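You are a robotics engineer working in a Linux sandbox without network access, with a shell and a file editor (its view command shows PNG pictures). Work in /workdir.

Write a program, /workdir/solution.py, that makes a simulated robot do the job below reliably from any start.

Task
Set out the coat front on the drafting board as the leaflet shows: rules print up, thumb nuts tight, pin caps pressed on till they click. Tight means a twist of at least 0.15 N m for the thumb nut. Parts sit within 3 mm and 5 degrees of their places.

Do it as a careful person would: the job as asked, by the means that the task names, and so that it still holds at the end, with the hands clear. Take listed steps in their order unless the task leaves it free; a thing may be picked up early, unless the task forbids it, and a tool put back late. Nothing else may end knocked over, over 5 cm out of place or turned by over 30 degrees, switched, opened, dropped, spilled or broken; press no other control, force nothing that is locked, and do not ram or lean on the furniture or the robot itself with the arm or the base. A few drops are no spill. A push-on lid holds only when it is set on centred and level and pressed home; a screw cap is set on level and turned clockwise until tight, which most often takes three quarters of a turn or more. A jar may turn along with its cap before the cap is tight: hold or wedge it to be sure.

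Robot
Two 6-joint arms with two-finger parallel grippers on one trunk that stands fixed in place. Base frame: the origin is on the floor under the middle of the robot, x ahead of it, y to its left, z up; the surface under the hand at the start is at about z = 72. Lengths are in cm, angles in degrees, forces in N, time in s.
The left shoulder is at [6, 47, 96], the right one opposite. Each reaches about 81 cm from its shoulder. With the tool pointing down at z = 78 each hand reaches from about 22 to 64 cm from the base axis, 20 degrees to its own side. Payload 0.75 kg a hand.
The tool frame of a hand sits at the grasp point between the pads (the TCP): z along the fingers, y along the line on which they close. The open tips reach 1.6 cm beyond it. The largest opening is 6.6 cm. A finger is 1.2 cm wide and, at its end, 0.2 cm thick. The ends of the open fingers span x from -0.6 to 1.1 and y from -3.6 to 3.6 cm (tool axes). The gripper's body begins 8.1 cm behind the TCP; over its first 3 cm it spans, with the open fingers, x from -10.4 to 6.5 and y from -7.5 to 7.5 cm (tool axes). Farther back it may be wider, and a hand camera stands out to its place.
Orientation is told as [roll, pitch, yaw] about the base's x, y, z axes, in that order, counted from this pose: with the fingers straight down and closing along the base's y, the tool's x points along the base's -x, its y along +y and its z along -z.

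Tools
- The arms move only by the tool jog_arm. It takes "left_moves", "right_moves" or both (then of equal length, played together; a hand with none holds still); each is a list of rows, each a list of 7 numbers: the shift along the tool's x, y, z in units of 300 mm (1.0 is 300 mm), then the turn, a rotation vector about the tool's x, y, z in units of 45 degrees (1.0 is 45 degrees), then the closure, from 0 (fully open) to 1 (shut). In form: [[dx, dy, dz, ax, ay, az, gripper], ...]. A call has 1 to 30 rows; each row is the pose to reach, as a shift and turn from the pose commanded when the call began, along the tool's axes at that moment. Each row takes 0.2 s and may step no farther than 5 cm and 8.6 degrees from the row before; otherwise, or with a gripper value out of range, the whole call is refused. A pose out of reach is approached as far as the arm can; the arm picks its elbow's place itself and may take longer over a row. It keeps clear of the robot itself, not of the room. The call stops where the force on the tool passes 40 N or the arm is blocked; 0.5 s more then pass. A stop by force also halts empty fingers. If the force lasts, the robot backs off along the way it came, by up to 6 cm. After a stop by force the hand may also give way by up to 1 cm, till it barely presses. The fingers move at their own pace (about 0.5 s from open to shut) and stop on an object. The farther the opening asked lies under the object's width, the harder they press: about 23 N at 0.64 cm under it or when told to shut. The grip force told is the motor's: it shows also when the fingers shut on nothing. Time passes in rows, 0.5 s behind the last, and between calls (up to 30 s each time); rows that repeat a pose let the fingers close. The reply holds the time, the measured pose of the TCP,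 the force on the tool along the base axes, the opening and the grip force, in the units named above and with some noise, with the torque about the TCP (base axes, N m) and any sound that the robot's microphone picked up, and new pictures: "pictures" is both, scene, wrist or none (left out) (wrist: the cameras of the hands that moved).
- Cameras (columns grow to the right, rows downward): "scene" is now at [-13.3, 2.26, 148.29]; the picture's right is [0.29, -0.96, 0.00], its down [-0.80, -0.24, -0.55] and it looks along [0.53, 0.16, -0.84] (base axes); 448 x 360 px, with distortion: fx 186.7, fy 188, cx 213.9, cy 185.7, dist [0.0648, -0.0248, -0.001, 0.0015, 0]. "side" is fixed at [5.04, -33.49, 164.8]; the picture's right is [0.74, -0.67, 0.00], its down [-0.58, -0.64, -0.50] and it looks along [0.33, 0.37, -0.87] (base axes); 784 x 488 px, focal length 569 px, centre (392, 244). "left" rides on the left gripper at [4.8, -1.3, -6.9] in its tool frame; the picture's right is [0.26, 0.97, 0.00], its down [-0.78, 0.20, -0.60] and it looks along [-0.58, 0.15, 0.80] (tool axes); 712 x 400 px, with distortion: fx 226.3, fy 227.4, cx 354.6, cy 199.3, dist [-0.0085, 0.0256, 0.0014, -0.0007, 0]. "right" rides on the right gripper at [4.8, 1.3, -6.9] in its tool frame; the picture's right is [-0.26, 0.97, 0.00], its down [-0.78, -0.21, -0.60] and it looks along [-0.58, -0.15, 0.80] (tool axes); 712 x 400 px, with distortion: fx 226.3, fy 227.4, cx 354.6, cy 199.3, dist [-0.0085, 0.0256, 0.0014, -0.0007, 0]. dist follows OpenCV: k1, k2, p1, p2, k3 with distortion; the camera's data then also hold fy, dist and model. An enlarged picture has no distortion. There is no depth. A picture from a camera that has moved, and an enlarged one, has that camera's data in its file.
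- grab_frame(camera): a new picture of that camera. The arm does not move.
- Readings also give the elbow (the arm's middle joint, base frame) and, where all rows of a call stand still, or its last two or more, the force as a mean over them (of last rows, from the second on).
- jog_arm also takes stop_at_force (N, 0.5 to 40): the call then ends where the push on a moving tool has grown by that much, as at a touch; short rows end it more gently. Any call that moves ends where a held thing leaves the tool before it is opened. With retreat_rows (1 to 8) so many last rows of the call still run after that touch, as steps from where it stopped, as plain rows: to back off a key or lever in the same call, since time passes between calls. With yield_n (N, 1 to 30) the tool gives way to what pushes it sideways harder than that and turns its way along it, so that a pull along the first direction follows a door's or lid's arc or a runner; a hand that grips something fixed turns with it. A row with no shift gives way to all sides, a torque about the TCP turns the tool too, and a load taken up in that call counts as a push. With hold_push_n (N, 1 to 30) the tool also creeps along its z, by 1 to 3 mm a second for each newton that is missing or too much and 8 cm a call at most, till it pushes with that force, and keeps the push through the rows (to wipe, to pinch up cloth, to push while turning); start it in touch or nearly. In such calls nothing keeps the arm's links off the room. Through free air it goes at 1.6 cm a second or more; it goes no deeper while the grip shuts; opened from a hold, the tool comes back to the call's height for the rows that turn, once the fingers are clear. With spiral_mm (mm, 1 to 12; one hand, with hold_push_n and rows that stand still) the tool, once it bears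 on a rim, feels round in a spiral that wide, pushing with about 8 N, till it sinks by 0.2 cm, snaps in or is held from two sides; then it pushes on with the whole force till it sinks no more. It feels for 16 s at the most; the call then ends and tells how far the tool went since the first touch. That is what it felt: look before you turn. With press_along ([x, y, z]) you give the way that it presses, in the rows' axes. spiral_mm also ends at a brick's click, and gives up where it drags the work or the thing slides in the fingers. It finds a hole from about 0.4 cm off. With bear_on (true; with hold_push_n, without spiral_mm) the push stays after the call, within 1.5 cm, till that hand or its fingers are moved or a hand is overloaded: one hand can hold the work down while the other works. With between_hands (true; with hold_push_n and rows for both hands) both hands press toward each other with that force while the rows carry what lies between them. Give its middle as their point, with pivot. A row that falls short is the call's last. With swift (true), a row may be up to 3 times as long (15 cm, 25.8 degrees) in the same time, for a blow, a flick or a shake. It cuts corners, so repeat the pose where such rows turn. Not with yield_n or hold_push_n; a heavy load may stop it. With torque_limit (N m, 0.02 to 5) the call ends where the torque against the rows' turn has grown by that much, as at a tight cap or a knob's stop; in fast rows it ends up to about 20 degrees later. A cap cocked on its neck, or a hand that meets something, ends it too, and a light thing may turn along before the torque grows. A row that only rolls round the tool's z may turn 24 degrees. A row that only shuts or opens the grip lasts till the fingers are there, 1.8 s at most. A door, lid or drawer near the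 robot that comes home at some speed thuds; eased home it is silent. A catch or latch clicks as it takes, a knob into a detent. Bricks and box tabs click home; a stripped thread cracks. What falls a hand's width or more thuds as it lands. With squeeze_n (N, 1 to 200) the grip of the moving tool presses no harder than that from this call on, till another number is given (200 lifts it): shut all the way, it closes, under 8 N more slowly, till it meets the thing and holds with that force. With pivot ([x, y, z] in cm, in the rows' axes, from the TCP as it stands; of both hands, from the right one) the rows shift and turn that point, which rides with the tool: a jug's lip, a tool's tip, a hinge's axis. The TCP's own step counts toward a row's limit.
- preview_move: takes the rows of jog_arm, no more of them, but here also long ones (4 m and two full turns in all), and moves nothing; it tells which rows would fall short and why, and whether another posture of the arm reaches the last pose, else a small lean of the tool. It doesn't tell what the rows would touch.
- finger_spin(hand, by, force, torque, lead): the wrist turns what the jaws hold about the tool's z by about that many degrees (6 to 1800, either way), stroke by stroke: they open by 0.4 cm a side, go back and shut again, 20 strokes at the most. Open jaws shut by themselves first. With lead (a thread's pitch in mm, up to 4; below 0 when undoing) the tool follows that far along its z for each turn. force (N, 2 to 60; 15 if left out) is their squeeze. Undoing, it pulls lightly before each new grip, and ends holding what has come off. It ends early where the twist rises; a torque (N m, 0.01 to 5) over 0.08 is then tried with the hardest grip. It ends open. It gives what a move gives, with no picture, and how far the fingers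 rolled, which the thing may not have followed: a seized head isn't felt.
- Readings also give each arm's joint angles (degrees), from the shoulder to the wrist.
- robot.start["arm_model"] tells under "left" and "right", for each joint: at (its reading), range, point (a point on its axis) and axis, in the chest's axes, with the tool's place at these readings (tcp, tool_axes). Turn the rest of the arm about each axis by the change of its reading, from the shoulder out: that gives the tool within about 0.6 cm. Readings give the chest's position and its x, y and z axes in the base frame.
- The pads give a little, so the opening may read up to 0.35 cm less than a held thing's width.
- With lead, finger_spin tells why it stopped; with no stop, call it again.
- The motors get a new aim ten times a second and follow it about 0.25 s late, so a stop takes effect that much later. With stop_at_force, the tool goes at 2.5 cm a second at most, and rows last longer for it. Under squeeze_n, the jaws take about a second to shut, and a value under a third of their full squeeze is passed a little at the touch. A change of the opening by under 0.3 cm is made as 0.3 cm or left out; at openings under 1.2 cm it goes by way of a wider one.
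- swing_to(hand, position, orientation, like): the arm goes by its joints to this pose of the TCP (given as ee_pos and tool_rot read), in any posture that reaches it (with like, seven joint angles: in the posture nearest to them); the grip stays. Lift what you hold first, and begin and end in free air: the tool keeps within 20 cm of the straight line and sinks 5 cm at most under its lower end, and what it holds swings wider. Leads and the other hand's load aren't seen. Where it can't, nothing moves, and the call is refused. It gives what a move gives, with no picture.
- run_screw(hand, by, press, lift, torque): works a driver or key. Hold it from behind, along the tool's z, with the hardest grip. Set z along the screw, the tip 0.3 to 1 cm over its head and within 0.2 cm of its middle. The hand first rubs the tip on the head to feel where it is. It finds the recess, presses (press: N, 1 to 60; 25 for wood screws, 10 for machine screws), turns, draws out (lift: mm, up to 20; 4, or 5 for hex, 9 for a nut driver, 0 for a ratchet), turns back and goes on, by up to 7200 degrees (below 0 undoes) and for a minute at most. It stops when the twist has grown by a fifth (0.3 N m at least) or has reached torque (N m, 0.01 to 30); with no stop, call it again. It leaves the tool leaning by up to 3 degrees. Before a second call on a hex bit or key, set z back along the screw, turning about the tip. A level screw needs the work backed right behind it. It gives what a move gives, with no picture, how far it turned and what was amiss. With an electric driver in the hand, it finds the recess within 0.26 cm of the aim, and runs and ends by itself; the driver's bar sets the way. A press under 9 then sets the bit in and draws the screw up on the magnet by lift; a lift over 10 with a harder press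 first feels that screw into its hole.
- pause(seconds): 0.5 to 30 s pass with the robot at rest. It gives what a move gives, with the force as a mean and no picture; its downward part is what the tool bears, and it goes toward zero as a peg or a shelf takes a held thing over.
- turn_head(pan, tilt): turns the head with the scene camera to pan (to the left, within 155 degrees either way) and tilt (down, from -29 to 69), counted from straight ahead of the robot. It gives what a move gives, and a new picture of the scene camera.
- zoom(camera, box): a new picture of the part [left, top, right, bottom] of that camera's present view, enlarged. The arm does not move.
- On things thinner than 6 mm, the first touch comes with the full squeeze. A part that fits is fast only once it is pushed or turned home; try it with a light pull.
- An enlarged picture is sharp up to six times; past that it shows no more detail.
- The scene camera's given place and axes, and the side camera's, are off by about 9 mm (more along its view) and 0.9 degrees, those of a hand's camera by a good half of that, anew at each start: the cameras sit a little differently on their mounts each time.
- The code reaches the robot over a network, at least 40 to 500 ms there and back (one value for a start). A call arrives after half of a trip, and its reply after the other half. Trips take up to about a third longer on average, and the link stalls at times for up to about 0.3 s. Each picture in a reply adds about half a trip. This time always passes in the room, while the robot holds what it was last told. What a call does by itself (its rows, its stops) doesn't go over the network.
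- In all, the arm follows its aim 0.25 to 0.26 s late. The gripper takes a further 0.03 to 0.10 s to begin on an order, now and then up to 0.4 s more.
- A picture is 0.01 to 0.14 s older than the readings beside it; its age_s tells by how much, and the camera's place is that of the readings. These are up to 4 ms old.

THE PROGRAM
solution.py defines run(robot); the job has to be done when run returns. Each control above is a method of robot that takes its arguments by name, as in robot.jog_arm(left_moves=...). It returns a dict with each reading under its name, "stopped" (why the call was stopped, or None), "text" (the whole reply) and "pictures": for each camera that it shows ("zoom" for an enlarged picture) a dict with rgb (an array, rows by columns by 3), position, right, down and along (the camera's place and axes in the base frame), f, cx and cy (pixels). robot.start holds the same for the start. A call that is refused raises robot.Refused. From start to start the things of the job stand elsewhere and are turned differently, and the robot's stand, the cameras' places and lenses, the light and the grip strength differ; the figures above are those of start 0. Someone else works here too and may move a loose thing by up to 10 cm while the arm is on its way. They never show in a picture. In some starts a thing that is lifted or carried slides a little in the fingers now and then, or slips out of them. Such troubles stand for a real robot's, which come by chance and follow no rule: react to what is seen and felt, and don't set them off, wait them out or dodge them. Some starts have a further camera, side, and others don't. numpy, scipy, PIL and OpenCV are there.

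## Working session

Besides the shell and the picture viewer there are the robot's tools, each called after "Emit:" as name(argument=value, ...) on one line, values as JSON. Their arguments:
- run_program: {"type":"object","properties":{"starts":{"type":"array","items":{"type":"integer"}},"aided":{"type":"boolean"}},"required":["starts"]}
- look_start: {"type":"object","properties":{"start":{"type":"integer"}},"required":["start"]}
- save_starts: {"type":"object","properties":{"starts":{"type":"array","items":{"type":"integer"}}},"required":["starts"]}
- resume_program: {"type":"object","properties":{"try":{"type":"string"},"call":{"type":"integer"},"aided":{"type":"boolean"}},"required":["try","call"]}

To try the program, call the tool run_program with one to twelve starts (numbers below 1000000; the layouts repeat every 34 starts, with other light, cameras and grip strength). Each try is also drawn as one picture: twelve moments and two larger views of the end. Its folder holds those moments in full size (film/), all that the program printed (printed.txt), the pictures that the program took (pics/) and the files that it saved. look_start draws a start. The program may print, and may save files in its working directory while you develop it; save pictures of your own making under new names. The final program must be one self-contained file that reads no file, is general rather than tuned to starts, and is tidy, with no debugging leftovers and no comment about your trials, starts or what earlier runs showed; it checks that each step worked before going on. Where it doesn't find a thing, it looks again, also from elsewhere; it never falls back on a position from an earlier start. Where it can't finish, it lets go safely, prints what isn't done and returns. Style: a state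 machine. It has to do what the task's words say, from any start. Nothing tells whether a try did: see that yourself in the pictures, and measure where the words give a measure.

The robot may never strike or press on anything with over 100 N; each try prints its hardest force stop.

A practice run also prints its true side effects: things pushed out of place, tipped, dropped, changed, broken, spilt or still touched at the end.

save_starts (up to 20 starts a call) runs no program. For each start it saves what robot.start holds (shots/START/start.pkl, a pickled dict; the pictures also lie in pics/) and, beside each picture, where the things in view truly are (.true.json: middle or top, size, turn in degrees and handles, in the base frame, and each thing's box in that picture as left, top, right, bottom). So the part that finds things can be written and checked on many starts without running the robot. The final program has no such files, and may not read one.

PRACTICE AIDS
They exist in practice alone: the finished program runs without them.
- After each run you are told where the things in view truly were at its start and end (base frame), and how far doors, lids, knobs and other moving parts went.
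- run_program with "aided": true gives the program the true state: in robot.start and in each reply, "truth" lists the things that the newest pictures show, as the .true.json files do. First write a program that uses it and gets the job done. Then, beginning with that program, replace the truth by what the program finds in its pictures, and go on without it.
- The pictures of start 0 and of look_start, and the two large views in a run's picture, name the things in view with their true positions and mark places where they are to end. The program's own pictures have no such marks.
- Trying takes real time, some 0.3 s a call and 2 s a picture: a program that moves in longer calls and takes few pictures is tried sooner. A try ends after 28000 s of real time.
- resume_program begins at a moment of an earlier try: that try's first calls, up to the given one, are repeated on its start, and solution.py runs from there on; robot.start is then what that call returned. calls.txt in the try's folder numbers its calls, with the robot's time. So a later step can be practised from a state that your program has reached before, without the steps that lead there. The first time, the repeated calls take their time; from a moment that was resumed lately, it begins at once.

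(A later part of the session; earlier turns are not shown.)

Emit:
run_program(starts=[38,42,34,61,39,43,46,47,54,59,63,66])

```text
start 38: the program ran to its end; ended at 4661 s after 2522 calls; force stops 0; side effects: none; picture: runs/037_start38/film.png
truly, at the start (base frame, cm): drafting board middle [55.8, 11.6, 74.2], turned 84.0 degrees; long drafting rule middle [55.3, 51.9, 73.8], turned -3.0 degrees; long drafting rule middle [55.0, 46.7, 73.8], turned -3.0 degrees; top line rule middle [54.5, 36.3, 73.8], turned -3.0 degrees; chest line rule middle [61.0, -16.0, 73.8], turned 0.0 degrees; waist line rule middle [61.0, -11.0, 73.8], turned 0.0 degrees; pocket line rule middle [61.0, -21.0, 73.8], turned 0.0 degrees; lapel rule middle [54.7, 41.5, 73.8], turned -3.0 degrees; armhole template middle [61.6, -28.1, 73.8], turned 0.0 degrees; button peg middle [36.4, -30.8, 72.9], turned -86.0 degrees; button peg middle [40.1, -12.6, 74.3], turned -83.0 degrees; thumb nut middle [49.5, -11.5, 73.5], turned 90.0 degrees; thumb nut middle [49.5, -17.5, 73.5], turned 90.0 degrees; thumb nut middle [49.5, -23.5, 73.5], turned 90.0 degrees; thumb nut middle [49.5, -29.5, 73.5], turned 90.0 degrees; pin cap middle [44.8, -10.9, 73.6], turned 90.0 degrees
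truly, at the end (base frame, cm): drafting board middle [51.8, 13.4, 74.2], turned 85.0 degrees; long drafting rule middle [45.5, 14.5, 74.2], turned 85.0 degrees; long drafting rule middle [58.4, 13.2, 74.2], turned 85.0 degrees; top line rule middle [53.1, 26.8, 74.7], turned 175.0 degrees; chest line rule middle [52.0, 15.5, 74.7], turned 175.0 degrees; waist line rule middle [51.3, 6.3, 74.7], turned 175.0 degrees; pocket line rule middle [50.6, 0.9, 74.7], turned -5.0 degrees; lapel rule middle [55.5, 16.3, 75.2], turned -79.0 degrees; armhole template middle [47.6, 21.6, 75.2], turned 84.0 degrees; button peg middle [36.3, -30.8, 72.9], turned -86.0 degrees; button peg middle [41.7, 11.1, 75.5], turned 71.0 degrees; thumb nut middle [57.2, 0.3, 75.7], turned 163.0 degrees; thumb nut middle [44.2, 1.5, 75.7], turned 147.0 degrees; thumb nut middle [59.5, 26.2, 75.7], turned 150.0 degrees; thumb nut middle [46.6, 27.4, 76.2], turned -154.0 degrees; pin cap middle [57.7, 5.7, 76.4], turned 96.0 degrees
Not done: 2 x button peg

start 42: the program ran to its end; ended at 999 s after 461 calls; force stops 0; side effects: none; picture: runs/037_start42/film.png
truly, at the start (base frame, cm): drafting board middle [48.9, 22.7, 74.2], turned -2.0 degrees; long drafting rule middle [49.0, 56.3, 73.8], turned 0.0 degrees; long drafting rule middle [49.0, 51.1, 73.8], turned 0.0 degrees; top line rule middle [49.0, 40.7, 73.8], turned 0.0 degrees; chest line rule middle [55.3, -10.2, 73.8], turned 1.0 degrees; waist line rule middle [55.3, -5.2, 73.8], turned 1.0 degrees; pocket line rule middle [55.4, -15.2, 73.8], turned 1.0 degrees; lapel rule middle [49.0, 45.9, 73.8], turned 0.0 degrees; armhole template middle [56.1, -22.3, 73.8], turned 1.0 degrees; button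 peg middle [35.7, -8.4, 74.3], turned 159.0 degrees; button peg middle [33.3, -26.2, 74.3], turned -41.0 degrees; thumb nut middle [44.1, -6.7, 73.5], turned -72.0 degrees; thumb nut middle [43.9, -11.9, 73.5], turned 91.0 degrees; thumb nut middle [43.9, -17.8, 73.5], turned 91.0 degrees; thumb nut middle [44.0, -23.8, 73.5], turned 91.0 degrees; pin cap middle [39.1, -5.3, 73.6], turned 91.0 degrees
truly, at the end (base frame, cm): drafting board middle [48.9, 22.7, 74.2], turned -2.0 degrees; long drafting rule middle [49.5, 29.2, 74.2], turned -2.0 degrees; long drafting rule middle [49.2, 16.1, 74.2], turned -2.0 degrees; top line rule middle [62.3, 22.3, 74.7], turned 88.0 degrees; chest line rule middle [46.6, -1.5, 72.7], turned 8.0 degrees; waist line rule middle [55.4, -5.3, 73.8], turned 1.0 degrees; pocket line rule middle [55.5, -15.3, 73.8], turned 0.0 degrees; lapel rule middle [49.0, 45.9, 73.8], turned 0.0 degrees; armhole template middle [56.1, -22.3, 73.8], turned 0.0 degrees; button peg middle [35.8, -8.4, 74.3], turned 158.0 degrees; button peg middle [33.4, -26.2, 74.3], turned -42.0 degrees; thumb nut middle [44.2, -6.8, 73.5], turned -72.0 degrees; thumb nut middle [43.9, -11.9, 73.5], turned 90.0 degrees; thumb nut middle [44.0, -17.9, 73.5], turned 90.0 degrees; thumb nut middle [44.1, -23.9, 73.5], turned 90.0 degrees; pin cap middle [39.2, -5.3, 73.6], turned 91.0 degrees
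Not done: 1 x chest rule, 1 x waist rule, 1 x pocket rule, 1 x lapel rule, 1 x armhole template, 4 x thumb nut, 5 x pin cap, 2 x button peg

start 34: the program ran to its end; ended at 4297 s after 2160 calls; force stops 0; side effects: none; picture: runs/037_start34/film.png
truly, at the start (base frame, cm): drafting board middle [42.4, 11.6, 74.2], turned 85.0 degrees; long drafting rule middle [44.4, 51.7, 73.8], turned -2.0 degrees; long drafting rule middle [44.2, 46.5, 73.8], turned -2.0 degrees; top line rule middle [43.8, 36.1, 73.8], turned -2.0 degrees; chest line rule middle [51.0, -16.0, 73.8], turned 0.0 degrees; waist line rule middle [51.0, -11.0, 73.8], turned 0.0 degrees; pocket line rule middle [51.0, -21.0, 73.8], turned 0.0 degrees; lapel rule middle [44.0, 41.3, 73.8], turned -2.0 degrees; armhole template middle [51.6, -28.1, 73.8], turned 0.0 degrees; button peg middle [30.1, -31.7, 74.3], turned 168.0 degrees; button peg middle [27.5, -17.6, 73.5], turned 36.0 degrees; thumb nut middle [39.5, -11.5, 73.5], turned 90.0 degrees; thumb nut middle [39.5, -17.5, 73.5], turned 90.0 degrees; thumb nut middle [39.5, -23.5, 73.5], turned 90.0 degrees; thumb nut middle [40.9, -28.7, 73.5], turned -175.0 degrees; pin cap middle [34.8, -10.9, 73.6], turned 90.0 degrees
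truly, at the end (base frame, cm): drafting board middle [42.3, 11.5, 74.2], turned 84.0 degrees; long drafting rule middle [35.9, 12.6, 74.2], turned 84.0 degrees; long drafting rule middle [48.9, 11.3, 74.2], turned 84.0 degrees; top line rule middle [43.7, 24.9, 74.7], turned 175.0 degrees; chest line rule middle [42.6, 13.6, 74.7], turned 174.0 degrees; waist line rule middle [41.5, 4.4, 74.7], turned -5.0 degrees; pocket line rule middle [41.2, -0.9, 74.9], turned -6.0 degrees; lapel rule middle [46.1, 14.4, 75.2], turned -79.0 degrees; armhole template middle [38.1, 19.7, 75.2], turned 84.0 degrees; button peg middle [31.1, -2.8, 75.5], turned 164.0 degrees; button peg middle [27.5, -17.6, 73.5], turned 36.0 degrees; thumb nut middle [47.5, -1.6, 75.8], turned -122.0 degrees; thumb nut middle [34.6, -0.3, 76.0], turned -27.0 degrees; thumb nut middle [50.1, 24.3, 75.7], turned -81.0 degrees; thumb nut middle [37.1, 25.6, 76.2], turned 18.0 degrees; pin cap middle [48.0, 3.8, 76.4], turned 132.0 degrees
Not done: 2 x button peg

start 61: the program ran to its end; ended at 3191 s after 1781 calls; force stops 0; side effects: none; picture: runs/037_start61/film.png
truly, at the start (base frame, cm): drafting board middle [47.0, 13.4, 74.2], turned -90.0 degrees; long drafting rule middle [44.0, 51.3, 73.8], turned 0.0 degrees; long drafting rule middle [44.0, 46.1, 73.8], turned 0.0 degrees; top line rule middle [44.0, 35.7, 73.8], turned 0.0 degrees; chest line rule middle [51.0, -16.0, 73.8], turned 0.0 degrees; waist line rule middle [51.0, -11.0, 73.8], turned 0.0 degrees; pocket line rule middle [51.0, -21.0, 73.8], turned 0.0 degrees; lapel rule middle [44.0, 40.9, 73.8], turned 0.0 degrees; armhole template middle [51.6, -28.1, 73.8], turned 0.0 degrees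; button peg middle [30.3, -9.0, 74.3], turned 171.0 degrees; button peg middle [27.5, -22.6, 73.1], turned 90.0 degrees; thumb nut middle [39.5, -11.5, 73.5], turned 90.0 degrees; thumb nut middle [39.5, -17.5, 73.5], turned 90.0 degrees; thumb nut middle [39.5, -23.5, 73.5], turned 90.0 degrees; thumb nut middle [39.5, -29.5, 73.5], turned 90.0 degrees; pin cap middle [34.8, -10.9, 73.6], turned 90.0 degrees
truly, at the end (base frame, cm): drafting board middle [46.6, 13.4, 74.2], turned -90.0 degrees; long drafting rule middle [40.1, 12.9, 74.2], turned -90.0 degrees; long drafting rule middle [53.1, 12.9, 74.2], turned -90.0 degrees; top line rule middle [46.6, -0.1, 74.7], turned 0.0 degrees; chest line rule middle [46.6, 11.4, 74.7], turned 0.0 degrees; waist line rule middle [46.7, 20.5, 74.7], turned 0.0 degrees; pocket line rule middle [46.5, 25.9, 74.7], turned 0.0 degrees; lapel rule middle [43.1, 10.2, 75.2], turned -73.0 degrees; armhole template middle [51.6, 5.6, 75.2], turned -90.0 degrees; button peg middle [36.8, 15.9, 74.3], turned -145.0 degrees; button peg middle [36.8, 22.1, 74.3], turned -46.0 degrees; thumb nut middle [53.2, -0.1, 76.2], turned 169.0 degrees; thumb nut middle [40.2, -0.1, 75.7], turned -166.0 degrees; thumb nut middle [53.1, 25.9, 75.7], turned 126.0 degrees; thumb nut middle [40.1, 25.9, 75.7], turned -93.0 degrees; pin cap middle [46.3, -0.1, 76.4], turned 152.0 degrees
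The coat front is set out.

start 39: the program ran to its end; ended at 2853 s after 1901 calls; force stops 0; side effects: none; picture: runs/037_start39/film.png
truly, at the start (base frame, cm): drafting board middle [44.1, 8.0, 74.2], turned -175.0 degrees; long drafting rule middle [42.5, 50.1, 73.8], turned 11.0 degrees; long drafting rule middle [43.5, 45.0, 73.8], turned 11.0 degrees; top line rule middle [45.5, 34.8, 73.8], turned 11.0 degrees; chest line rule middle [51.0, -16.0, 73.8], turned 0.0 degrees; waist line rule middle [51.0, -11.0, 73.8], turned 0.0 degrees; pocket line rule middle [51.0, -21.0, 73.8], turned 0.0 degrees; lapel rule middle [44.5, 39.9, 73.8], turned 11.0 degrees; armhole template middle [51.6, -28.1, 73.8], turned 0.0 degrees; button peg middle [27.1, -16.6, 73.5], turned 139.0 degrees; button peg middle [28.5, -33.0, 73.5], turned 123.0 degrees; thumb nut middle [39.5, -11.5, 73.5], turned 90.0 degrees; thumb nut middle [39.5, -17.5, 73.5], turned 90.0 degrees; thumb nut middle [39.5, -23.5, 73.5], turned 90.0 degrees; thumb nut middle [39.5, -29.5, 73.5], turned 90.0 degrees; pin cap middle [34.8, -10.9, 73.6], turned 90.0 degrees
truly, at the end (base frame, cm): drafting board middle [44.1, 8.0, 74.2], turned -174.0 degrees; long drafting rule middle [42.9, 14.4, 74.2], turned -175.0 degrees; long drafting rule middle [44.2, 1.4, 74.2], turned -175.0 degrees; top line rule middle [30.6, 6.7, 74.7], turned -84.0 degrees; chest line rule middle [42.0, 7.7, 74.7], turned 96.0 degrees; waist line rule middle [51.2, 8.7, 74.7], turned 95.0 degrees; pocket line rule middle [56.5, 9.2, 74.7], turned 95.0 degrees; lapel rule middle [40.4, 11.2, 75.2], turned 22.0 degrees; armhole template middle [36.8, 2.3, 75.2], turned -175.0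 degrees; button peg middle [51.9, 18.6, 74.3], turned 127.0 degrees; button peg middle [45.7, 17.9, 74.3], turned -125.0 degrees; thumb nut middle [57.1, 2.7, 75.7], turned 119.0 degrees; thumb nut middle [55.9, 15.7, 75.7], turned -135.0 degrees; thumb nut middle [31.3, 0.2, 76.2], turned -171.0 degrees; thumb nut middle [30.0, 13.1, 75.7], turned -130.0 degrees; pin cap middle [51.8, 2.2, 75.9], turned 126.0 degrees
The coat front is set out.

start 43: the program ran to its end; ended at 3600 s after 1803 calls; force stops 0; side effects: none; picture: runs/037_start43/film.png
truly, at the start (base frame, cm): drafting board middle [48.4, 16.6, 74.2], turned 4.0 degrees; long drafting rule middle [49.5, 55.2, 73.8], turned -9.0 degrees; long drafting rule middle [48.7, 50.0, 73.8], turned -9.0 degrees; top line rule middle [47.1, 39.7, 73.8], turned -9.0 degrees; chest line rule middle [56.0, -11.0, 73.8], turned 0.0 degrees; waist line rule middle [56.0, -6.0, 73.8], turned 0.0 degrees; pocket line rule middle [56.0, -16.0, 73.8], turned 0.0 degrees; lapel rule middle [47.9, 44.9, 73.8], turned -9.0 degrees; armhole template middle [56.6, -23.1, 73.8], turned 0.0 degrees; button peg middle [33.7, -6.3, 74.3], turned -88.0 degrees; button peg middle [50.2, -28.5, 73.5], turned 143.0 degrees; thumb nut middle [44.5, -6.5, 73.5], turned 90.0 degrees; thumb nut middle [44.5, -12.5, 73.5], turned 90.0 degrees; thumb nut middle [44.5, -18.5, 73.5], turned 90.0 degrees; thumb nut middle [44.5, -24.5, 73.5], turned 90.0 degrees; pin cap middle [39.8, -5.9, 73.6], turned 90.0 degrees
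truly, at the end (base frame, cm): drafting board middle [48.4, 16.6, 74.2], turned 4.0 degrees; long drafting rule middle [48.5, 23.2, 74.2], turned 4.0 degrees; long drafting rule middle [49.4, 10.2, 74.2], turned 4.0 degrees; top line rule middle [61.8, 17.6, 74.7], turned 94.0 degrees; chest line rule middle [50.4, 16.8, 74.7], turned 94.0 degrees; waist line rule middle [41.3, 16.1, 74.7], turned 94.0 degrees; pocket line rule middle [35.9, 15.7, 74.7], turned 94.0 degrees; lapel rule middle [51.7, 13.5, 75.2], turned 21.0 degrees; armhole template middle [55.8, 22.1, 75.2], turned 4.0 degrees; button peg middle [46.6, 6.7, 74.3], turned -116.0 degrees; button peg middle [40.3, 6.2, 74.3], turned -95.0 degrees; thumb nut middle [62.3, 11.1, 75.7], turned 108.0 degrees; thumb nut middle [61.4, 24.1, 76.2], turned -178.0 degrees; thumb nut middle [36.4, 9.2, 75.7], turned 58.0 degrees; thumb nut middle [35.5, 22.2, 75.7], turned -164.0 degrees; pin cap middle [61.9, 17.2, 76.4], turned 94.0 degrees
The coat front is set out.

start 46: the program ran to its end; ended at 2931 s after 1698 calls; force stops 0; side effects: none; picture: runs/037_start46/film.png
truly, at the start (base frame, cm): drafting board middle [47.9, 14.7, 74.2], turned 7.0 degrees; long drafting rule middle [49.5, 51.3, 73.8], turned -3.0 degrees; long drafting rule middle [49.2, 46.2, 73.8], turned -3.0 degrees; top line rule middle [48.6, 35.8, 73.8], turned -3.0 degrees; chest line rule middle [55.9, -15.4, 73.8], turned 1.0 degrees; waist line rule middle [55.8, -10.4, 73.8], turned 1.0 degrees; pocket line rule middle [56.0, -20.4, 73.8], turned 1.0 degrees; lapel rule middle [48.9, 41.0, 73.8], turned -3.0 degrees; armhole template middle [56.6, -27.5, 73.8], turned 1.0 degrees;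 button peg middle [34.6, -31.3, 74.3], turned -25.0 degrees; button peg middle [40.7, -33.2, 73.5], turned 168.0 degrees; thumb nut middle [44.3, -11.1, 73.5], turned 91.0 degrees; thumb nut middle [44.4, -17.1, 73.5], turned 91.0 degrees; thumb nut middle [44.5, -23.1, 73.5], turned 91.0 degrees; thumb nut middle [45.4, -30.4, 73.5], turned -73.0 degrees; pin cap middle [39.6, -10.5, 73.6], turned 91.0 degrees
truly, at the end (base frame, cm): drafting board middle [47.9, 14.7, 74.2], turned 7.0 degrees; long drafting rule middle [47.6, 21.2, 74.2], turned 7.0 degrees; long drafting rule middle [49.2, 8.4, 74.2], turned 7.0 degrees; top line rule middle [61.3, 16.4, 74.7], turned 97.0 degrees; chest line rule middle [50.0, 15.0, 74.7], turned 97.0 degrees; waist line rule middle [40.7, 13.9, 74.7], turned 97.0 degrees; pocket line rule middle [35.4, 13.1, 74.7], turned 97.0 degrees; lapel rule middle [51.4, 11.6, 75.2], turned 24.0 degrees; armhole template middle [54.9, 20.7, 75.2], turned 7.0 degrees; button peg middle [46.5, 4.7, 74.3], turned -129.0 degrees; button peg middle [40.3, 4.0, 74.3], turned -68.0 degrees; thumb nut middle [62.1, 10.0, 75.7], turned 138.0 degrees; thumb nut middle [60.4, 22.9, 76.2], turned -158.0 degrees; thumb nut middle [36.3, 6.7, 75.7], turned -162.0 degrees; thumb nut middle [34.6, 19.6, 75.7], turned 84.0 degrees; pin cap middle [61.3, 16.0, 76.4], turned 127.0 degrees
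The coat front is set out.

start 47: the program ran to its end; ended at 424 s after 168 calls; force stops 0; side effects: none; picture: runs/037_start47/film.png
truly, at the start (base frame, cm): drafting board middle [39.1, 22.5, 74.2], turned -88.0 degrees; long drafting rule middle [45.6, 60.8, 73.8], turned -1.0 degrees; long drafting rule middle [45.5, 55.6, 73.8], turned -1.0 degrees; top line rule middle [45.3, 45.2, 73.8], turned -1.0 degrees; chest line rule middle [51.0, -6.0, 73.8], turned 0.0 degrees; waist line rule middle [51.0, -1.0, 73.8], turned 0.0 degrees; pocket line rule middle [51.0, -11.0, 73.8], turned 0.0 degrees; lapel rule middle [45.4, 50.4, 73.8], turned -1.0 degrees; armhole template middle [51.6, -18.1, 73.8], turned 0.0 degrees; button peg middle [28.4, 0.8, 74.3], turned 7.0 degrees; button peg middle [31.1, -20.4, 74.3], turned -80.0 degrees; thumb nut middle [39.5, -1.5, 73.5], turned 90.0 degrees; thumb nut middle [39.5, -7.5, 73.5], turned 90.0 degrees; thumb nut middle [39.5, -13.5, 73.5], turned 90.0 degrees; thumb nut middle [39.5, -19.5, 73.5], turned 90.0 degrees; pin cap middle [34.8, -0.9, 73.6], turned 90.0 degrees
truly, at the end (base frame, cm): drafting board middle [39.1, 22.5, 74.2], turned -88.0 degrees; long drafting rule middle [45.6, 60.8, 73.8], turned -1.0 degrees; long drafting rule middle [45.6, 22.2, 74.2], turned -88.0 degrees; top line rule middle [45.3, 45.2, 73.8], turned -1.0 degrees; chest line rule middle [51.0, -6.0, 73.8], turned 0.0 degrees; waist line rule middle [51.0, -1.0, 73.8], turned 0.0 degrees; pocket line rule middle [51.0, -11.0, 73.8], turned 0.0 degrees; lapel rule middle [45.4, 50.4, 73.8], turned -1.0 degrees; armhole template middle [51.6, -18.1, 73.8], turned 0.0 degrees; button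 peg middle [28.4, 0.8, 74.3], turned 7.0 degrees; button peg middle [31.1, -20.4, 74.3], turned -80.0 degrees; thumb nut middle [39.5, -1.5, 73.5], turned 90.0 degrees; thumb nut middle [39.5, -7.5, 73.5], turned 90.0 degrees; thumb nut middle [39.5, -13.5, 73.5], turned 90.0 degrees; thumb nut middle [39.5, -19.5, 73.5], turned 90.0 degrees; pin cap middle [34.8, -0.9, 73.6], turned 90.0 degrees
Not done: 1 x long rule, 1 x top rule, 1 x chest rule, 1 x waist rule, 1 x pocket rule, 1 x lapel rule, 1 x armhole template, 4 x thumb nut, 5 x pin cap, 2 x button peg

start 54: the program ran to its end; ended at 2602 s after 1508 calls; force stops 0; side effects: none; picture: runs/037_start54/film.png
truly, at the start (base frame, cm): drafting board middle [39.7, 12.5, 74.2], turned -88.0 degrees; long drafting rule middle [41.4, 51.1, 73.8], turned 1.0 degrees; long drafting rule middle [41.5, 45.9, 73.8], turned 1.0 degrees; top line rule middle [41.8, 35.5, 73.8], turned 1.0 degrees; chest line rule middle [51.0, -16.0, 73.8], turned 0.0 degrees; waist line rule middle [51.0, -11.0, 73.8], turned 0.0 degrees; pocket line rule middle [51.0, -21.0, 73.8], turned 0.0 degrees; lapel rule middle [41.6, 40.7, 73.8], turned 1.0 degrees; armhole template middle [51.6, -28.1, 73.8], turned 0.0 degrees; button peg middle [30.1, -31.1, 74.3], turned -94.0 degrees; button peg middle [28.3, -24.6, 74.3], turned 54.0 degrees; thumb nut middle [39.5, -11.5, 73.5], turned 90.0 degrees; thumb nut middle [39.5, -17.5, 73.5], turned 90.0 degrees; thumb nut middle [39.5, -23.5, 73.5], turned 90.0 degrees; thumb nut middle [39.5, -29.5, 73.5], turned 90.0 degrees; pin cap middle [34.8, -10.9, 73.6], turned 90.0 degrees
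truly, at the end (base frame, cm): drafting board middle [39.5, 12.4, 74.2], turned -88.0 degrees; long drafting rule middle [33.1, 11.6, 74.2], turned -88.0 degrees; long drafting rule middle [46.1, 12.1, 74.2], turned -88.0 degrees; top line rule middle [40.0, -1.1, 74.7], turned 2.0 degrees; chest line rule middle [39.6, 10.3, 74.7], turned 2.0 degrees; waist line rule middle [39.3, 19.5, 74.7], turned -178.0 degrees; pocket line rule middle [39.1, 24.8, 74.7], turned -178.0 degrees; lapel rule middle [36.2, 9.1, 75.2], turned -71.0 degrees; armhole template middle [44.8, 4.8, 75.2], turned -88.0 degrees; button peg middle [29.3, 20.8, 74.3], turned 0.0 degrees; button peg middle [29.6, 14.4, 74.3], turned -11.0 degrees; thumb nut middle [46.5, -0.8, 76.2], turned 161.0 degrees; thumb nut middle [45.5, 25.1, 75.7], turned -108.0 degrees; thumb nut middle [33.5, -1.4, 75.7], turned -155.0 degrees; thumb nut middle [32.5, 24.6, 75.7], turned -79.0 degrees; pin cap middle [39.6, -1.1, 76.4], turned 155.0 degrees
The coat front is set out.

start 59: the program ran to its end; ended at 3212 s after 1550 calls; force stops 0; side effects: none; picture: runs/037_start59/film.png
truly, at the start (base frame, cm): drafting board middle [43.8, 17.1, 74.2], turned -2.0 degrees; long drafting rule middle [43.2, 51.6, 73.8], turned -6.0 degrees; long drafting rule middle [42.6, 46.4, 73.8], turned -6.0 degrees; top line rule middle [41.4, 36.1, 73.8], turned -6.0 degrees; chest line rule middle [51.0, -16.0, 73.8], turned 0.0 degrees; waist line rule middle [51.0, -11.0, 73.8], turned 0.0 degrees; pocket line rule middle [51.0, -21.0, 73.8], turned 0.0 degrees; lapel rule middle [42.0, 41.3, 73.8], turned -6.0 degrees; armhole template middle [51.6, -28.1, 73.8], turned 0.0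 degrees; button peg middle [29.6, -15.4, 74.3], turned 96.0 degrees; button peg middle [35.5, -33.5, 73.5], turned -80.0 degrees; thumb nut middle [39.7, -10.0, 73.5], turned 14.0 degrees; thumb nut middle [39.5, -17.5, 73.5], turned 90.0 degrees; thumb nut middle [39.5, -23.5, 73.5], turned 90.0 degrees; thumb nut middle [39.1, -28.5, 73.5], turned 14.0 degrees; pin cap middle [34.8, -10.9, 73.6], turned 90.0 degrees
truly, at the end (base frame, cm): drafting board middle [43.7, 17.2, 74.2], turned -2.0 degrees; long drafting rule middle [44.4, 23.6, 74.2], turned -2.0 degrees; long drafting rule middle [44.1, 10.6, 74.2], turned -2.0 degrees; top line rule middle [57.1, 16.9, 74.7], turned 88.0 degrees; chest line rule middle [45.8, 17.1, 74.7], turned -91.0 degrees; waist line rule middle [36.6, 17.4, 74.7], turned 88.0 degrees; pocket line rule middle [31.3, 17.6, 74.7], turned 88.0 degrees; lapel rule middle [46.7, 13.6, 75.2], turned 15.0 degrees; armhole template middle [51.6, 21.9, 75.2], turned -1.0 degrees; button peg middle [40.9, 7.4, 74.3], turned 16.0 degrees; button peg middle [34.6, 7.7, 74.3], turned 44.0 degrees; thumb nut middle [57.0, 10.3, 75.7], turned 46.0 degrees; thumb nut middle [57.4, 23.3, 76.2], turned -54.0 degrees; thumb nut middle [31.0, 11.0, 75.7], turned -151.0 degrees; thumb nut middle [31.4, 24.0, 75.7], turned -113.0 degrees; pin cap middle [57.2, 16.4, 76.4], turned 119.0 degrees
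The coat front is set out.

start 63: the program ran to its end; ended at 2619 s after 1404 calls; force stops 0; side effects: none; picture: runs/037_start63/film.png
truly, at the start (base frame, cm): drafting board middle [40.5, 10.8, 74.2], turned 87.0 degrees; long drafting rule middle [39.2, 50.0, 73.8], turned 1.0 degrees; long drafting rule middle [39.3, 44.8, 73.8], turned 1.0 degrees; top line rule middle [39.5, 34.4, 73.8], turned 1.0 degrees; chest line rule middle [46.0, -16.0, 73.8], turned 0.0 degrees; waist line rule middle [46.0, -11.0, 73.8], turned 0.0 degrees; pocket line rule middle [46.0, -21.0, 73.8], turned 0.0 degrees; lapel rule middle [39.4, 39.6, 73.8], turned 1.0 degrees; armhole template middle [46.6, -28.1, 73.8], turned 0.0 degrees; button peg middle [36.6, -33.4, 73.5], turned -156.0 degrees; button peg middle [25.7, -12.5, 74.3], turned 125.0 degrees; thumb nut middle [34.5, -11.5, 73.5], turned 90.0 degrees; thumb nut middle [33.9, -16.8, 73.5], turned 45.0 degrees; thumb nut middle [34.5, -23.5, 73.5], turned 90.0 degrees; thumb nut middle [34.5, -29.5, 73.5], turned 90.0 degrees; pin cap middle [29.8, -10.9, 73.6], turned 90.0 degrees
truly, at the end (base frame, cm): drafting board middle [40.4, 10.7, 74.2], turned 87.0 degrees; long drafting rule middle [33.9, 11.5, 74.2], turned 87.0 degrees; long drafting rule middle [46.9, 10.9, 74.2], turned 87.0 degrees; top line rule middle [41.1, 24.2, 74.7], turned 177.0 degrees; chest line rule middle [40.6, 12.8, 74.7], turned 177.0 degrees; waist line rule middle [40.1, 3.6, 74.7], turned 177.0 degrees; pocket line rule middle [39.7, -1.7, 74.7], turned -3.0 degrees; lapel rule middle [44.0, 13.8, 75.2], turned -76.0 degrees; armhole template middle [35.8, 18.7, 75.2], turned 87.0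 degrees; button peg middle [50.1, 7.7, 74.3], turned -49.0 degrees; button peg middle [49.7, 1.5, 74.3], turned -152.0 degrees; thumb nut middle [46.3, -2.1, 75.7], turned 69.0 degrees; thumb nut middle [33.3, -1.4, 75.7], turned 148.0 degrees; thumb nut middle [47.5, 23.9, 75.7], turned 99.0 degrees; thumb nut middle [34.5, 24.5, 76.2], turned 63.0 degrees; pin cap middle [46.5, 3.3, 76.4], turned 108.0 degrees
The coat front is set out.

start 66: the program ran to its end; ended at 2843 s after 1725 calls; force stops 0; side effects: none; picture: runs/037_start66/film.png
truly, at the start (base frame, cm): drafting board middle [42.6, 6.2, 74.2], turned 177.0 degrees; long drafting rule middle [45.9, 46.4, 73.8], turned -10.0 degrees; long drafting rule middle [45.0, 41.2, 73.8], turned -10.0 degrees; top line rule middle [43.1, 31.0, 73.8], turned -10.0 degrees; chest line rule middle [51.0, -21.0, 73.8], turned 0.0 degrees; waist line rule middle [51.0, -16.0, 73.8], turned 0.0 degrees; pocket line rule middle [51.0, -26.0, 73.8], turned 0.0 degrees; lapel rule middle [44.1, 36.1, 73.8], turned -10.0 degrees; armhole template middle [51.6, -33.1, 73.8], turned 0.0 degrees; button peg middle [28.6, -19.6, 74.3], turned 102.0 degrees; button peg middle [31.5, -34.8, 74.3], turned 56.0 degrees; thumb nut middle [39.5, -16.5, 73.5], turned 90.0 degrees; thumb nut middle [39.5, -22.5, 73.5], turned 90.0 degrees; thumb nut middle [39.5, -28.5, 73.5], turned 90.0 degrees; thumb nut middle [39.5, -34.5, 73.5], turned 90.0 degrees; pin cap middle [34.8, -15.9, 73.6], turned 90.0 degrees
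truly, at the end (base frame, cm): drafting board middle [42.3, 5.9, 74.2], turned 176.0 degrees; long drafting rule middle [42.3, 12.4, 74.2], turned 176.0 degrees; long drafting rule middle [41.4, -0.5, 74.2], turned 176.0 degrees; top line rule middle [28.8, 6.8, 74.7], turned -94.0 degrees; chest line rule middle [40.3, 6.0, 74.7], turned 86.0 degrees; waist line rule middle [49.3, 5.3, 74.7], turned 86.0 degrees; pocket line rule middle [54.7, 5.1, 74.7], turned 87.0 degrees; lapel rule middle [39.3, 9.4, 75.2], turned 13.0 degrees; armhole template middle [34.2, 1.4, 75.2], turned 176.0 degrees; button peg middle [51.7, 15.1, 74.3], turned 103.0 degrees; button peg middle [45.5, 15.5, 74.3], turned 156.0 degrees; thumb nut middle [54.3, -1.4, 75.7], turned -169.0 degrees; thumb nut middle [55.2, 11.5, 75.7], turned 161.0 degrees; thumb nut middle [28.4, 0.2, 76.2], turned -166.0 degrees; thumb nut middle [29.2, 13.2, 75.7], turned -91.0 degrees; pin cap middle [48.9, -1.1, 75.9], turned 158.0 degrees
The coat front is set out.
```

```bash
cd /workdir; for s in 38 42 34 61 39 43 46 47 54 59 63 66; do echo "$s: crash $(grep -c CRASH runs/037_start$s/out.txt) mishap $(grep -c MISHAP runs/037_start$s/out.txt) setbacks: $(grep SETBACK runs/037_start$s/out.txt | grep -v SET_DOWN | awk '{print $4"/"$5}' | sort | uniq -c | awk '{printf "%s×%s ", $1, $2}')"; done; ./lg 037_start47 "plan|locate|INSERT|CHECK|!!|search|scan" 60
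```

```text
38: crash 0 mishap 0 setbacks: 7×INSERT/button 1×INSERT/long 1×LOCATE/button 1×LOCATE/pocket 1×LOCATE/thumb 1×PICK/thumb 
42: crash 0 mishap 1 setbacks: 1×CARRY/chest 15×PICK/chest 
34: crash 0 mishap 1 setbacks: 8×INSERT/button 1×LOCATE/pocket 1×PICK/thumb 1×PICK/waist 
61: crash 0 mishap 0 setbacks: 1×LOCATE/long 1×LOCATE/thumb 1×PICK/button 1×PICK/thumb 
39: crash 0 mishap 0 setbacks: 2×INSERT/pin 1×PICK/chest 
43: crash 0 mishap 0 setbacks: 1×CARRY/pin 1×PICK/pocket 
46: crash 0 mishap 1 setbacks: 1×CARRY/pocket 1×LOCATE/thumb 1×PICK/thumb 3×PRESS/pin 
47: crash 0 mishap 0 setbacks: 4×PLAN/long 
54: crash 0 mishap 0 setbacks: 1×INSERT/thumb 1×LOCATE/thumb 1×PICK/thumb 1×PRESS/pin 
59: crash 0 mishap 0 setbacks: 1×INSERT/lapel 1×LOCATE/pin 1×PICK/pin 
63: crash 0 mishap 0 setbacks: 1×LOCATE/pin 1×PICK/pin 1×PICK/waist 
66: crash 0 mishap 0 setbacks: 1×LOCATE/long 1×PICK/chest 
  scan button peg 0.35 1.00 [ 33.42 -19.69  73.55]
34 search [37.99 70.72 74.  ] ['long rule', 'pin cap', 'button peg']
35 search [ 24.99 -19.28  74.  ] ['long rule', 'pin cap', 'button peg']
  scan pin cap 0.84 1.00 [ 33.47 -19.71  73.51]
  scan pin cap 0.38 1.00 [ 21.43 -16.6   73.21]
  scan pin cap 0.41 1.00 [ 21.43 -18.36  73.56]
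  scan pin cap 0.39 1.00 [ 21.4  -19.33  73.32]
  scan pin cap 0.46 1.00 [ 21.49 -15.39  73.22]
  scan pin cap 0.26 1.00 [ 21.08 -11.94  74.99]
  scan pin cap 0.34 1.00 [ 21.58 -14.79  74.5 ]
  scan button peg 0.97 1.00 [27.23  1.26 74.76]
  scan button peg 0.17 1.00 [ 44.39 -19.25  75.35]
45 search [24.99 -7.28 74.  ] ['long rule']
46 search [ 37.99 -19.28  74.  ] ['long rule']
47 search [37.99 -7.28 74.  ] ['long rule']
48 search [ 50.99 -19.28  74.  ] ['long rule']
49 search [50.99 -7.28 74.  ] ['long rule']
50 search [ 24.99 -31.28  74.  ] ['long rule']
51 search [24.99  4.72 74.  ] ['long rule']
52 search [ 37.99 -31.28  74.  ] ['long rule']
53 search [37.99  4.72 74.  ] ['long rule']
54 search [ 50.99 -31.28  74.  ] ['long rule']
55 search [50.99  4.72 74.  ] ['long rule']
56 search [24.99 16.72 74.  ] ['long rule']
57 search [37.99 16.72 74.  ] ['long rule']
58 search [50.99 16.72 74.  ] ['long rule']
59 search [24.99 28.72 74.  ] ['long rule']
60 search [37.99 28.72 74.  ] ['long rule']
  scan long rule 0.44 0.67 [56.53 44.64 74.97]
  scan long rule 0.43 0.64 [56.56 44.14 74.94]
  scan long rule 0.52 1.00 [47.23 47.67 74.06]
  scan long rule 0.64 0.81 [41.23 47.92 73.99]
61 search [50.99 28.72 74.  ] ['long rule']
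62 search [24.99 40.72 74.  ] ['long rule']
  scan long rule 0.66 0.91 [44.91 56.05 73.63]
  scan long rule 0.61 0.77 [42.29 58.34 75.87]
63 search [37.99 40.72 74.  ] ['long rule']
  scan long rule 0.67 0.78 [44.73 55.94 73.71]
64 search [50.99 40.72 74.  ] ['long rule']
  scan long rule 0.83 0.64 [44.64 55.91 73.79]
65 search [24.99 52.72 74.  ] ['long rule']
66 search [37.99 52.72 74.  ] ['long rule']
67 search [50.99 52.72 74.  ] ['long rule']
  scan long rule 0.93 1.00 [44.68 55.81 73.87]
68 long rule locate 0.97 1.00 [44.7  55.84 73.55] [ 0.36  0.42 -0.74  0.01  0.06  0.05]
plan left final [0.5 6.5 0. ] tilts [5, 5] hold [12.2   0.    1.57] sweep 0 [8.   4.5  3.49 0.  ]
== checkpoint call 130 t 357.5 INSERT 0 long rule
  INSERT long rule 0 True shift 0 off 0.06 height 0.30 of 1.35 [0.3  0.26 0.19 0.1 ]
== CHECK call 146 t 375.5
CHECK long rule 0.99 [-0.25 -0.18  0.8  -0.35 -0.18  1.34 -0.5  -0.18  2.26 -0.7  -0.18  3.4 ]
== CHECK call 160 t 399.1
CHECK long rule 0.97 [-0.38  0.36  0.01 -0.32  0.37 -0.03 -0.22  0.37 -0.11 -0.09  0.37 -0.21]
75 long rule locate 0.96 1.00 [44.8  61.06 73.56] [-0.03 -0.1   0.25  0.01  0.01  0.05]
!! SETBACK in PLAN long rule -> LOCATE
76 long rule locate 0.96 1.00 [44.82 61.03 73.56] [ 0.15 -0.23 -0.02  0.01  0.06 -0.02]
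!! SETBACK in PLAN long rule -> LOCATE
77 long rule locate 0.96 1.00 [44.83 61.06 73.55] [ 0.13  0.3  -0.06  0.01  0.16  0.03]
!! SETBACK in PLAN long rule -> LOCATE
78 long rule locate 0.96 1.00 [44.81 61.07 73.53] [-0.18  0.11 -0.19  0.01  0.04 -0.  ]
!! SETBACK in PLAN long rule -> LOCATE
```

```bash
cd /workdir && ./lg 037_start42 "plan|locate|INSERT|CHECK|!!|down|shut" 200 | sed -n 18,90p
```

```text
CHECK long rule 0.97 [-0.58  0.55 -0.56 -0.58  0.49 -0.53 -0.58  0.4  -0.49 -0.59  0.28 -0.43]
49 top rule locate 0.98 1.00 [50.   40.8  73.55] [-0.4  -0.17  0.33  0.    0.05  0.03]
plan left final [13.5  0.   0.5] tilts [25, 25] hold [4.03 0.   1.51] sweep 0 [4.33 1.34 2.99 0.  ]
  down [-0.97  0.19 -1.08 -0.03 -0.05 -0.02] [ 3.7 -1.3  1.7]
  shut [-1.4   0.7   0.06 -0.11  0.25  0.23] [-9.   0.9  3.4] 1.89 31.0
== checkpoint call 180 t 411.8 INSERT 2 top rule
  INSERT top rule 0 True shift 0 off 0.09 height 0.16 of 0.85 [0.16 0.14 0.12]
== CHECK call 202 t 438.4
CHECK top rule 0.78 [-0.65  0.64 -0.59 -0.5   0.64 -0.64 -0.34  0.63 -0.71]
55 chest rule locate 0.94 1.00 [ 56.53 -10.09  73.59] [ 0.53  2.96 -4.03 -0.01  0.15 -1.3 ]
plan right transfer [ -8.5  -19.28  -2.  ] tilts [10, 10] hold [-3.01  0.    1.68] sweep 0 [5.46 0.34 0.35 4.78]
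  down [ 0.27 -0.53  2.78  0.06 -0.24  0.14] [ 7.4  6.5 -3.8]
!! SETBACK in PICK chest rule -> LOCATE
57 chest rule locate 0.94 1.00 [ 56.57 -10.08  73.53] [-0.21  0.44  1.27 -0.01  0.57 -0.13]
plan right transfer [ -8.5  -19.28  -2.  ] tilts [5, 5] hold [-5.92  0.    1.62] sweep 0 [6.2  0.8  0.62 4.78]
  down [ 0.91  0.65  0.66  0.11 -0.24  0.09] [-13.9 -12.1   3.2]
  shut [ 2.02  1.73  0.02  0.32 -0.54  0.1 ] [-3.4 -2.3  2.2] 1.92 31.0
!! MISHAP <run_path>.Slip: stopped in row 6 (right hand): the held thing left the tool; the commanded pose is now the measured one
!! SETBACK in CARRY chest rule -> RECOVER
60 chest rule locate 0.95 1.00 [47.64 -1.36 72.41] [-0.19 -3.32 -7.51 -0.85  5.24 -3.02]
plan left final [2.1 0.  0.5] tilts [25, 25] hold [-3.43  0.    1.78] sweep 0 [3.9  2.69 1.21 0.  ]
  down [-0.07 -1.89  6.18 -0.57 -0.45 -0.16] [  9.4 -14.3  -4.3]
!! SETBACK in PICK chest rule -> LOCATE
62 chest rule locate 0.95 0.94 [47.75 -1.36 72.4 ] [-4.87 -0.45  1.98 -0.52  3.43 -0.17]
plan left final [2.1 0.  0.5] tilts [17, 20] hold [-5.33  0.    1.76] sweep 0 [5.04 3.02 2.02 0.  ]
  down [ 0.29 -1.31  5.35  0.21 -0.18  0.19] [  9.1 -14.7  -2.3]
!! SETBACK in PICK chest rule -> LOCATE
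64 chest rule locate 0.94 0.96 [47.7  -1.34 72.38] [-1.57  0.04  0.82 -0.37  2.44 -0.22]
plan left final [2.1 0.  0.5] tilts [25, 25] hold [-4.03  0.    1.51] sweep 0 [5.32 3.79 1.53 0.  ]
  down [-0.11 -0.65  5.7  -0.11 -0.02  0.12] [ 1.5 -2.8 -2.7]
!! SETBACK in PICK chest rule -> LOCATE
66 chest rule locate 0.96 1.00 [47.71 -1.37 72.37] [ 0.38  0.34  1.18 -0.46  3.1   0.09]
plan left final [2.1 0.  0.5] tilts [22, 25] hold [-5.05  0.    1.51] sweep 0 [6.68 4.03 2.65 0.  ]
  down [ 0.95 -0.06  4.32 -0.23 -0.46  0.43] [ 10.7 -17.7  -2.8]
!! SETBACK in PICK chest rule -> LOCATE
68 chest rule locate 0.94 0.93 [47.75 -1.34 72.39] [ 0.93  0.61  2.84  0.03 -0.22  0.03]
plan left final [2.1 0.  0.5] tilts [32, 35] hold [-2.21  0.    1.4 ] sweep 0 [6.94 4.68 2.27 0.  ]
  down [-0.09 -0.4   4.87  0.31 -0.07 -0.44] [ 0.4 -1.4 -3.3]
!! SETBACK in PICK chest rule -> LOCATE
70 chest rule locate 0.96 0.96 [47.71 -1.34 72.38] [-0.24  0.26  0.36 -0.32  2.2  -0.05]
plan left final [2.1 0.  0.5] tilts [25, 25] hold [-3.43  0.    1.78] sweep 0 [7.78 6.57 1.21 0.  ]
  down [ 0.34 -1.21  5.46 -0.31 -0.48  0.1 ] [ 11.6 -18.6  -3.9]
!! SETBACK in PICK chest rule -> LOCATE
72 chest rule locate 0.96 0.93 [47.72 -1.35 72.4 ] [-1.04 -0.01  1.32 -0.36  2.42 -0.1 ]
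plan left final [2.1 0.  0.5] tilts [35, 35] hold [-0.65  0.    1.78] sweep 0 [8.42 6.14 2.28 0.  ]
  down [ 1.99 -1.78  6.76 -0.52 -0.5   0.18] [  8.6 -14.7  -6.2]
!! SETBACK in PICK chest rule -> LOCATE
74 chest rule locate 0.96 0.95 [47.74 -1.34 72.39] [-5.81 -0.72  2.36 -0.38  2.58 -0.27]
plan left final [2.1 0.  0.5] tilts [30, 30] hold [-2.1   0.    1.46] sweep 0 [8.77 7.04 1.73 0.  ]
  down [ 1.78 -1.99  5.65 -0.53 -0.38 -0.04] [ 10.8 -18.8  -6.4]
!! SETBACK in PICK chest rule -> LOCATE
76 chest rule locate 0.95 0.92 [47.75 -1.35 72.4 ] [ 0.68  0.53  1.52 -0.31  2.14  0.02]
plan left final [2.1 0.  0.5] tilts [20, 20] hold [-4.31  0.    1.76] sweep 0 [9.2  7.32 1.88 0.  ]
  down [ 0.44 -0.16  5.66 -0.21 -0.22  0.14] [ 11.1 -18.1  -5.5]
!! SETBACK in PICK chest rule -> LOCATE
78 chest rule locate 0.95 0.93 [47.77 -1.35 72.42] [-1.55  0.11  1.43 -0.35  2.41 -0.01]
plan left final [2.1 0.  0.5] tilts [15, 15] hold [-5.82  0.    1.56] sweep 0 [8.73 6.53 2.2  0.  ]
  down [ 0.88 -0.67  4.99 -0.28 -0.3   0.22] [ 10.1 -18.1  -3.2]
!! SETBACK in PICK chest rule -> LOCATE
80 chest rule locate 0.96 0.92 [47.76 -1.35 72.42] [ 0.16  0.19  1.05 -0.31  2.17  0.03]
plan right transfer [ -8.57 -16.77  -2.  ] tilts [25, 25] hold [1.06 0.   1.51] sweep 0 [10.18  2.27  3.15  4.76]
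  down [ 1.39  1.4   5.61  0.59 -0.45 -0.51] [ 1.9  3.4 -5.6]
!! SETBACK in PICK chest rule -> LOCATE
82 chest rule locate 0.95 1.00 [47.76 -1.36 72.33] [-0.04  0.19 -0.73 -0.46  3.2   0.19]
plan left final [2.1 0.  0.5] tilts [17, 20] hold [-5.33  0.    1.76] sweep 0 [9.99 7.97 2.02 0.  ]
  down [ 1.06 -1.67  5.67  0.03 -0.03  0.6 ] [-0.2 -1.6 -1.9]
!! SETBACK in PICK chest rule -> LOCATE
84 chest rule locate 0.96 0.93 [47.78 -1.34 72.42] [-1.5   0.03  1.45 -0.32  2.23 -0.01]
plan left final [2.1 0.  0.5] tilts [35, 35] hold [-1.67  0.    1.78] sweep 0 [10.33  8.09  2.24  0.  ]
  down [ 2.57 -1.22  7.88 -0.37 -0.6   0.05] [ 3.5 -5.5 -4. ]
!! SETBACK in PICK chest rule -> LOCATE
86 chest rule locate 0.95 0.93 [47.8  -1.34 72.36] [-4.18 -0.86  3.3  -0.31  2.16  0.41]
plan left final [2.1 0.  0.5] tilts [25, 25] hold [-3.01  0.    1.51] sweep 0 [11.15  9.76  1.39  0.  ]
```

```bash
cd /workdir && ./lg 037_start38 "plan|locate|INSERT b|CHECK|!!|down|shut" 75 | cut -c1-130
```

```text
plan left final [-8.8 -9.8 -1.2] tilts [35, 35] hold [-0.45  0.    3.86] sweep 0 [10.43  5.12  5.31  0.  ]
  down [-0.26 -0.73 -0.23 -0.05  0.16 -0.07] [-13.5  17.1   4.6]
  shut [ 0.84 -0.92  0.51 -0.3  -0.14 -0.3 ] [-7.6 10.2  2.6] 1.43 33.5
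  INSERT button peg 0 False shift 0 off 0.05 height 0.65 of 0.75 [0.65]
  INSERT button peg 1 False shift 0 off 0.12 height 0.03 of 0.75 [0.03]
  INSERT button peg 2 False shift 0 off 0.09 height -0.04 of 0.75 [-0.04]
  INSERT button peg 3 False shift 0 off 0.07 height -0.03 of 0.75 [-0.03]
  INSERT button peg 4 False shift 0 off 0.19 height 1.13 of 0.75 [1.13]
  INSERT button peg 5 False shift 0 off 0.01 height 0.01 of 0.75 [0.01]
!! SETBACK in INSERT button peg -> CARRY
!! SETBACK in SET_DOWN button peg -> LOCATE
359 button peg locate 0.06 1.00 [ 40.32 -13.14  72.1 ] [ -1.07  -3.83  -6.34  -1.71  -1.05 -18.  ]
!! SETBACK in LOCATE button peg -> CHOOSE
plan right transfer [-3. 10.  0.] tilts [46, 45] hold [1.12 0.   2.75] sweep 0 [20.45  4.36  3.6  12.49]
  down [ 0.28  0.12 -0.08  0.02  0.08  0.26] [-8.3 -4.9  4.6]
  shut [ 0.99  0.82 -0.48 -0.01 -0.21  0.05] [ 0.9 -0.2  1.7] 1.43 33.0
!! SETBACK in SET_DOWN button peg -> LOCATE
364 button peg locate 0.91 1.00 [42.17 11.16 74.  ] [ 0.3  -0.17 -0.04  0.29  0.19 18.21]
plan left final [-8.8 -9.8 -1.2] tilts [35, 35] hold [-0.45  0.    3.86] sweep 0 [9.48 4.19 5.29 0.  ]
  down [-0.04  0.48  0.02  0.04  0.03 -0.08] [-13.2   7.7   4.5]
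  shut [ 1.16 -0.52  0.11 -0.16 -0.24  0.16] [-1.8  0.4  2.6] 1.43 32.8
  INSERT button peg 0 False shift 0 off 0.06 height -0.02 of 0.75 [-0.02]
  INSERT button peg 1 False shift 0 off 0.13 height -0.05 of 0.75 [-0.05]
  INSERT button peg 2 False shift 0 off 0.06 height -0.08 of 0.75 [-0.08]
  INSERT button peg 3 False shift 0 off 0.05 height -0.04 of 0.75 [-0.04]
  INSERT button peg 4 True shift 0 off 0.05 height 1.65 of 0.75 [1.65]
  INSERT button peg 5 True shift 0 off 0.31 height 2.41 of 0.75 [2.41]
!! SETBACK in INSERT button peg -> CARRY
!! SETBACK in SET_DOWN button peg -> LOCATE
381 button peg locate 0.94 1.00 [42.04 11.1  73.87] [ 0.51  0.59  0.05  0.1  -0.11 -1.69]
plan left final [-8.8 -9.8 -1.2] tilts [35, 35] hold [-0.45  0.    3.86] sweep 0 [10.1  4.8  5.3  0. ]
  down [-1.07  0.41 -1.94  0.12  0.14 -0.03] [-7.1  4.2  5. ]
  shut [-0.67  0.1   0.4   0.12 -0.02 -0.32] [-8.8  5.7  2.9] 1.43 32.7
  INSERT button peg 0 False shift 0 off 0.12 height 0.04 of 0.75 [0.04]
  INSERT button peg 1 False shift 0 off 0.06 height -0.04 of 0.75 [-0.04]
  INSERT button peg 2 False shift 0 off 0.10 height -0.00 of 0.75 [-0.]
  INSERT button peg 3 False shift 0 off 0.06 height -0.05 of 0.75 [-0.05]
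  INSERT button peg 4 False shift 0 off 0.06 height -0.05 of 0.75 [-0.05]
  INSERT button peg 5 False shift 0 off 0.06 height 0.06 of 0.75 [0.06]
!! SETBACK in INSERT button peg -> CARRY
!! SETBACK in SET_DOWN button peg -> LOCATE
398 button peg locate 0.93 1.00 [42.12 11.   73.94] [ 0.39 -0.74 -0.34  0.04  0.   -0.45]
plan left final [-8.8 -9.8 -1.2] tilts [35, 35] hold [-0.45  0.    3.86] sweep 0 [10.57  5.28  5.29  0.  ]
  down [ 0.21 -0.01 -0.55 -0.08  0.11  0.16] [-4.9  8.8  3.1]
  shut [-0.32 -1.71  0.4  -0.07 -0.09  0.06] [-3.5  5.9  2.8] 1.43 32.8
  INSERT button peg 0 False shift 0 off 0.05 height -0.05 of 0.75 [-0.05]
  INSERT button peg 1 False shift 0 off 0.07 height 0.12 of 0.75 [0.12]
  INSERT button peg 2 False shift 0 off 0.04 height -0.08 of 0.75 [-0.08]
  INSERT button peg 3 False shift 0 off 0.09 height -0.04 of 0.75 [-0.04]
  INSERT button peg 4 False shift 0 off 0.10 height 1.03 of 0.75 [1.03]
  INSERT button peg 5 False shift 0 off 0.08 height -0.04 of 0.75 [-0.04]
!! SETBACK in INSERT button peg -> CARRY
!! SETBACK in SET_DOWN button peg -> LOCATE
415 button peg locate 0.93 1.00 [42.22 10.94 73.98] [ 0.13 -1.06  0.14  0.39 -0.2   0.01]
plan left final [-8.8 -9.8 -1.2] tilts [35, 35] hold [-0.45  0.    3.86] sweep 0 [11.13  5.84  5.29  0.  ]
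  down [-0.44  1.2  -2.2   0.33  0.3   0.06] [-5.  10.1  3.5]
  shut [-0.65  0.98 -0.3   0.52  0.02 -0.26] [-1.8  3.7  3. ] 1.43 33.2
  INSERT button peg 0 False shift 0 off 0.08 height -0.03 of 0.75 [-0.03]
  INSERT button peg 1 False shift 0 off 0.07 height -0.07 of 0.75 [-0.07]
  INSERT button peg 2 False shift 0 off 0.04 height 0.02 of 0.75 [0.02]
  INSERT button peg 3 False shift 0 off 0.10 height 0.03 of 0.75 [0.03]
  INSERT button peg 4 False shift 0 off 0.05 height 0.90 of 0.75 [0.9]
  INSERT button peg 5 False shift 0 off 0.12 height 1.00 of 0.75 [1.]
!! SETBACK in INSERT button peg -> CARRY
!! SETBACK in SET_DOWN button peg -> LOCATE
432 button peg locate 0.94 1.00 [42.23 11.01 73.96] [ 0.43  0.68 -0.05  0.69 -0.41  3.35]
plan left final [-8.8 -9.8 -1.2] tilts [35, 35] hold [-0.45  0.    3.86] sweep 0 [11.97  6.67  5.29  0.  ]
  down [-0.41  0.64 -0.48  0.04 -0.    0.24] [-5.8  9.   4.1]
  shut [ 0.59  0.54 -0.19 -0.1  -0.08  0.23] [-3.7  1.7  2.8] 1.43 32.9
  INSERT button peg 0 False shift 0 off 0.04 height 0.66 of 0.75 [0.66]
  INSERT button peg 1 False shift 0 off 0.10 height -0.00 of 0.75 [-0.]
  INSERT button peg 2 False shift 0 off 0.03 height 0.10 of 0.75 [0.1]
  INSERT button peg 3 True shift 0 off 1.80 height 6.16 of 0.75 [6.16]
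!! SETBACK in INSERT button peg -> CARRY
!! SETBACK in SET_DOWN button peg -> LOCATE
```

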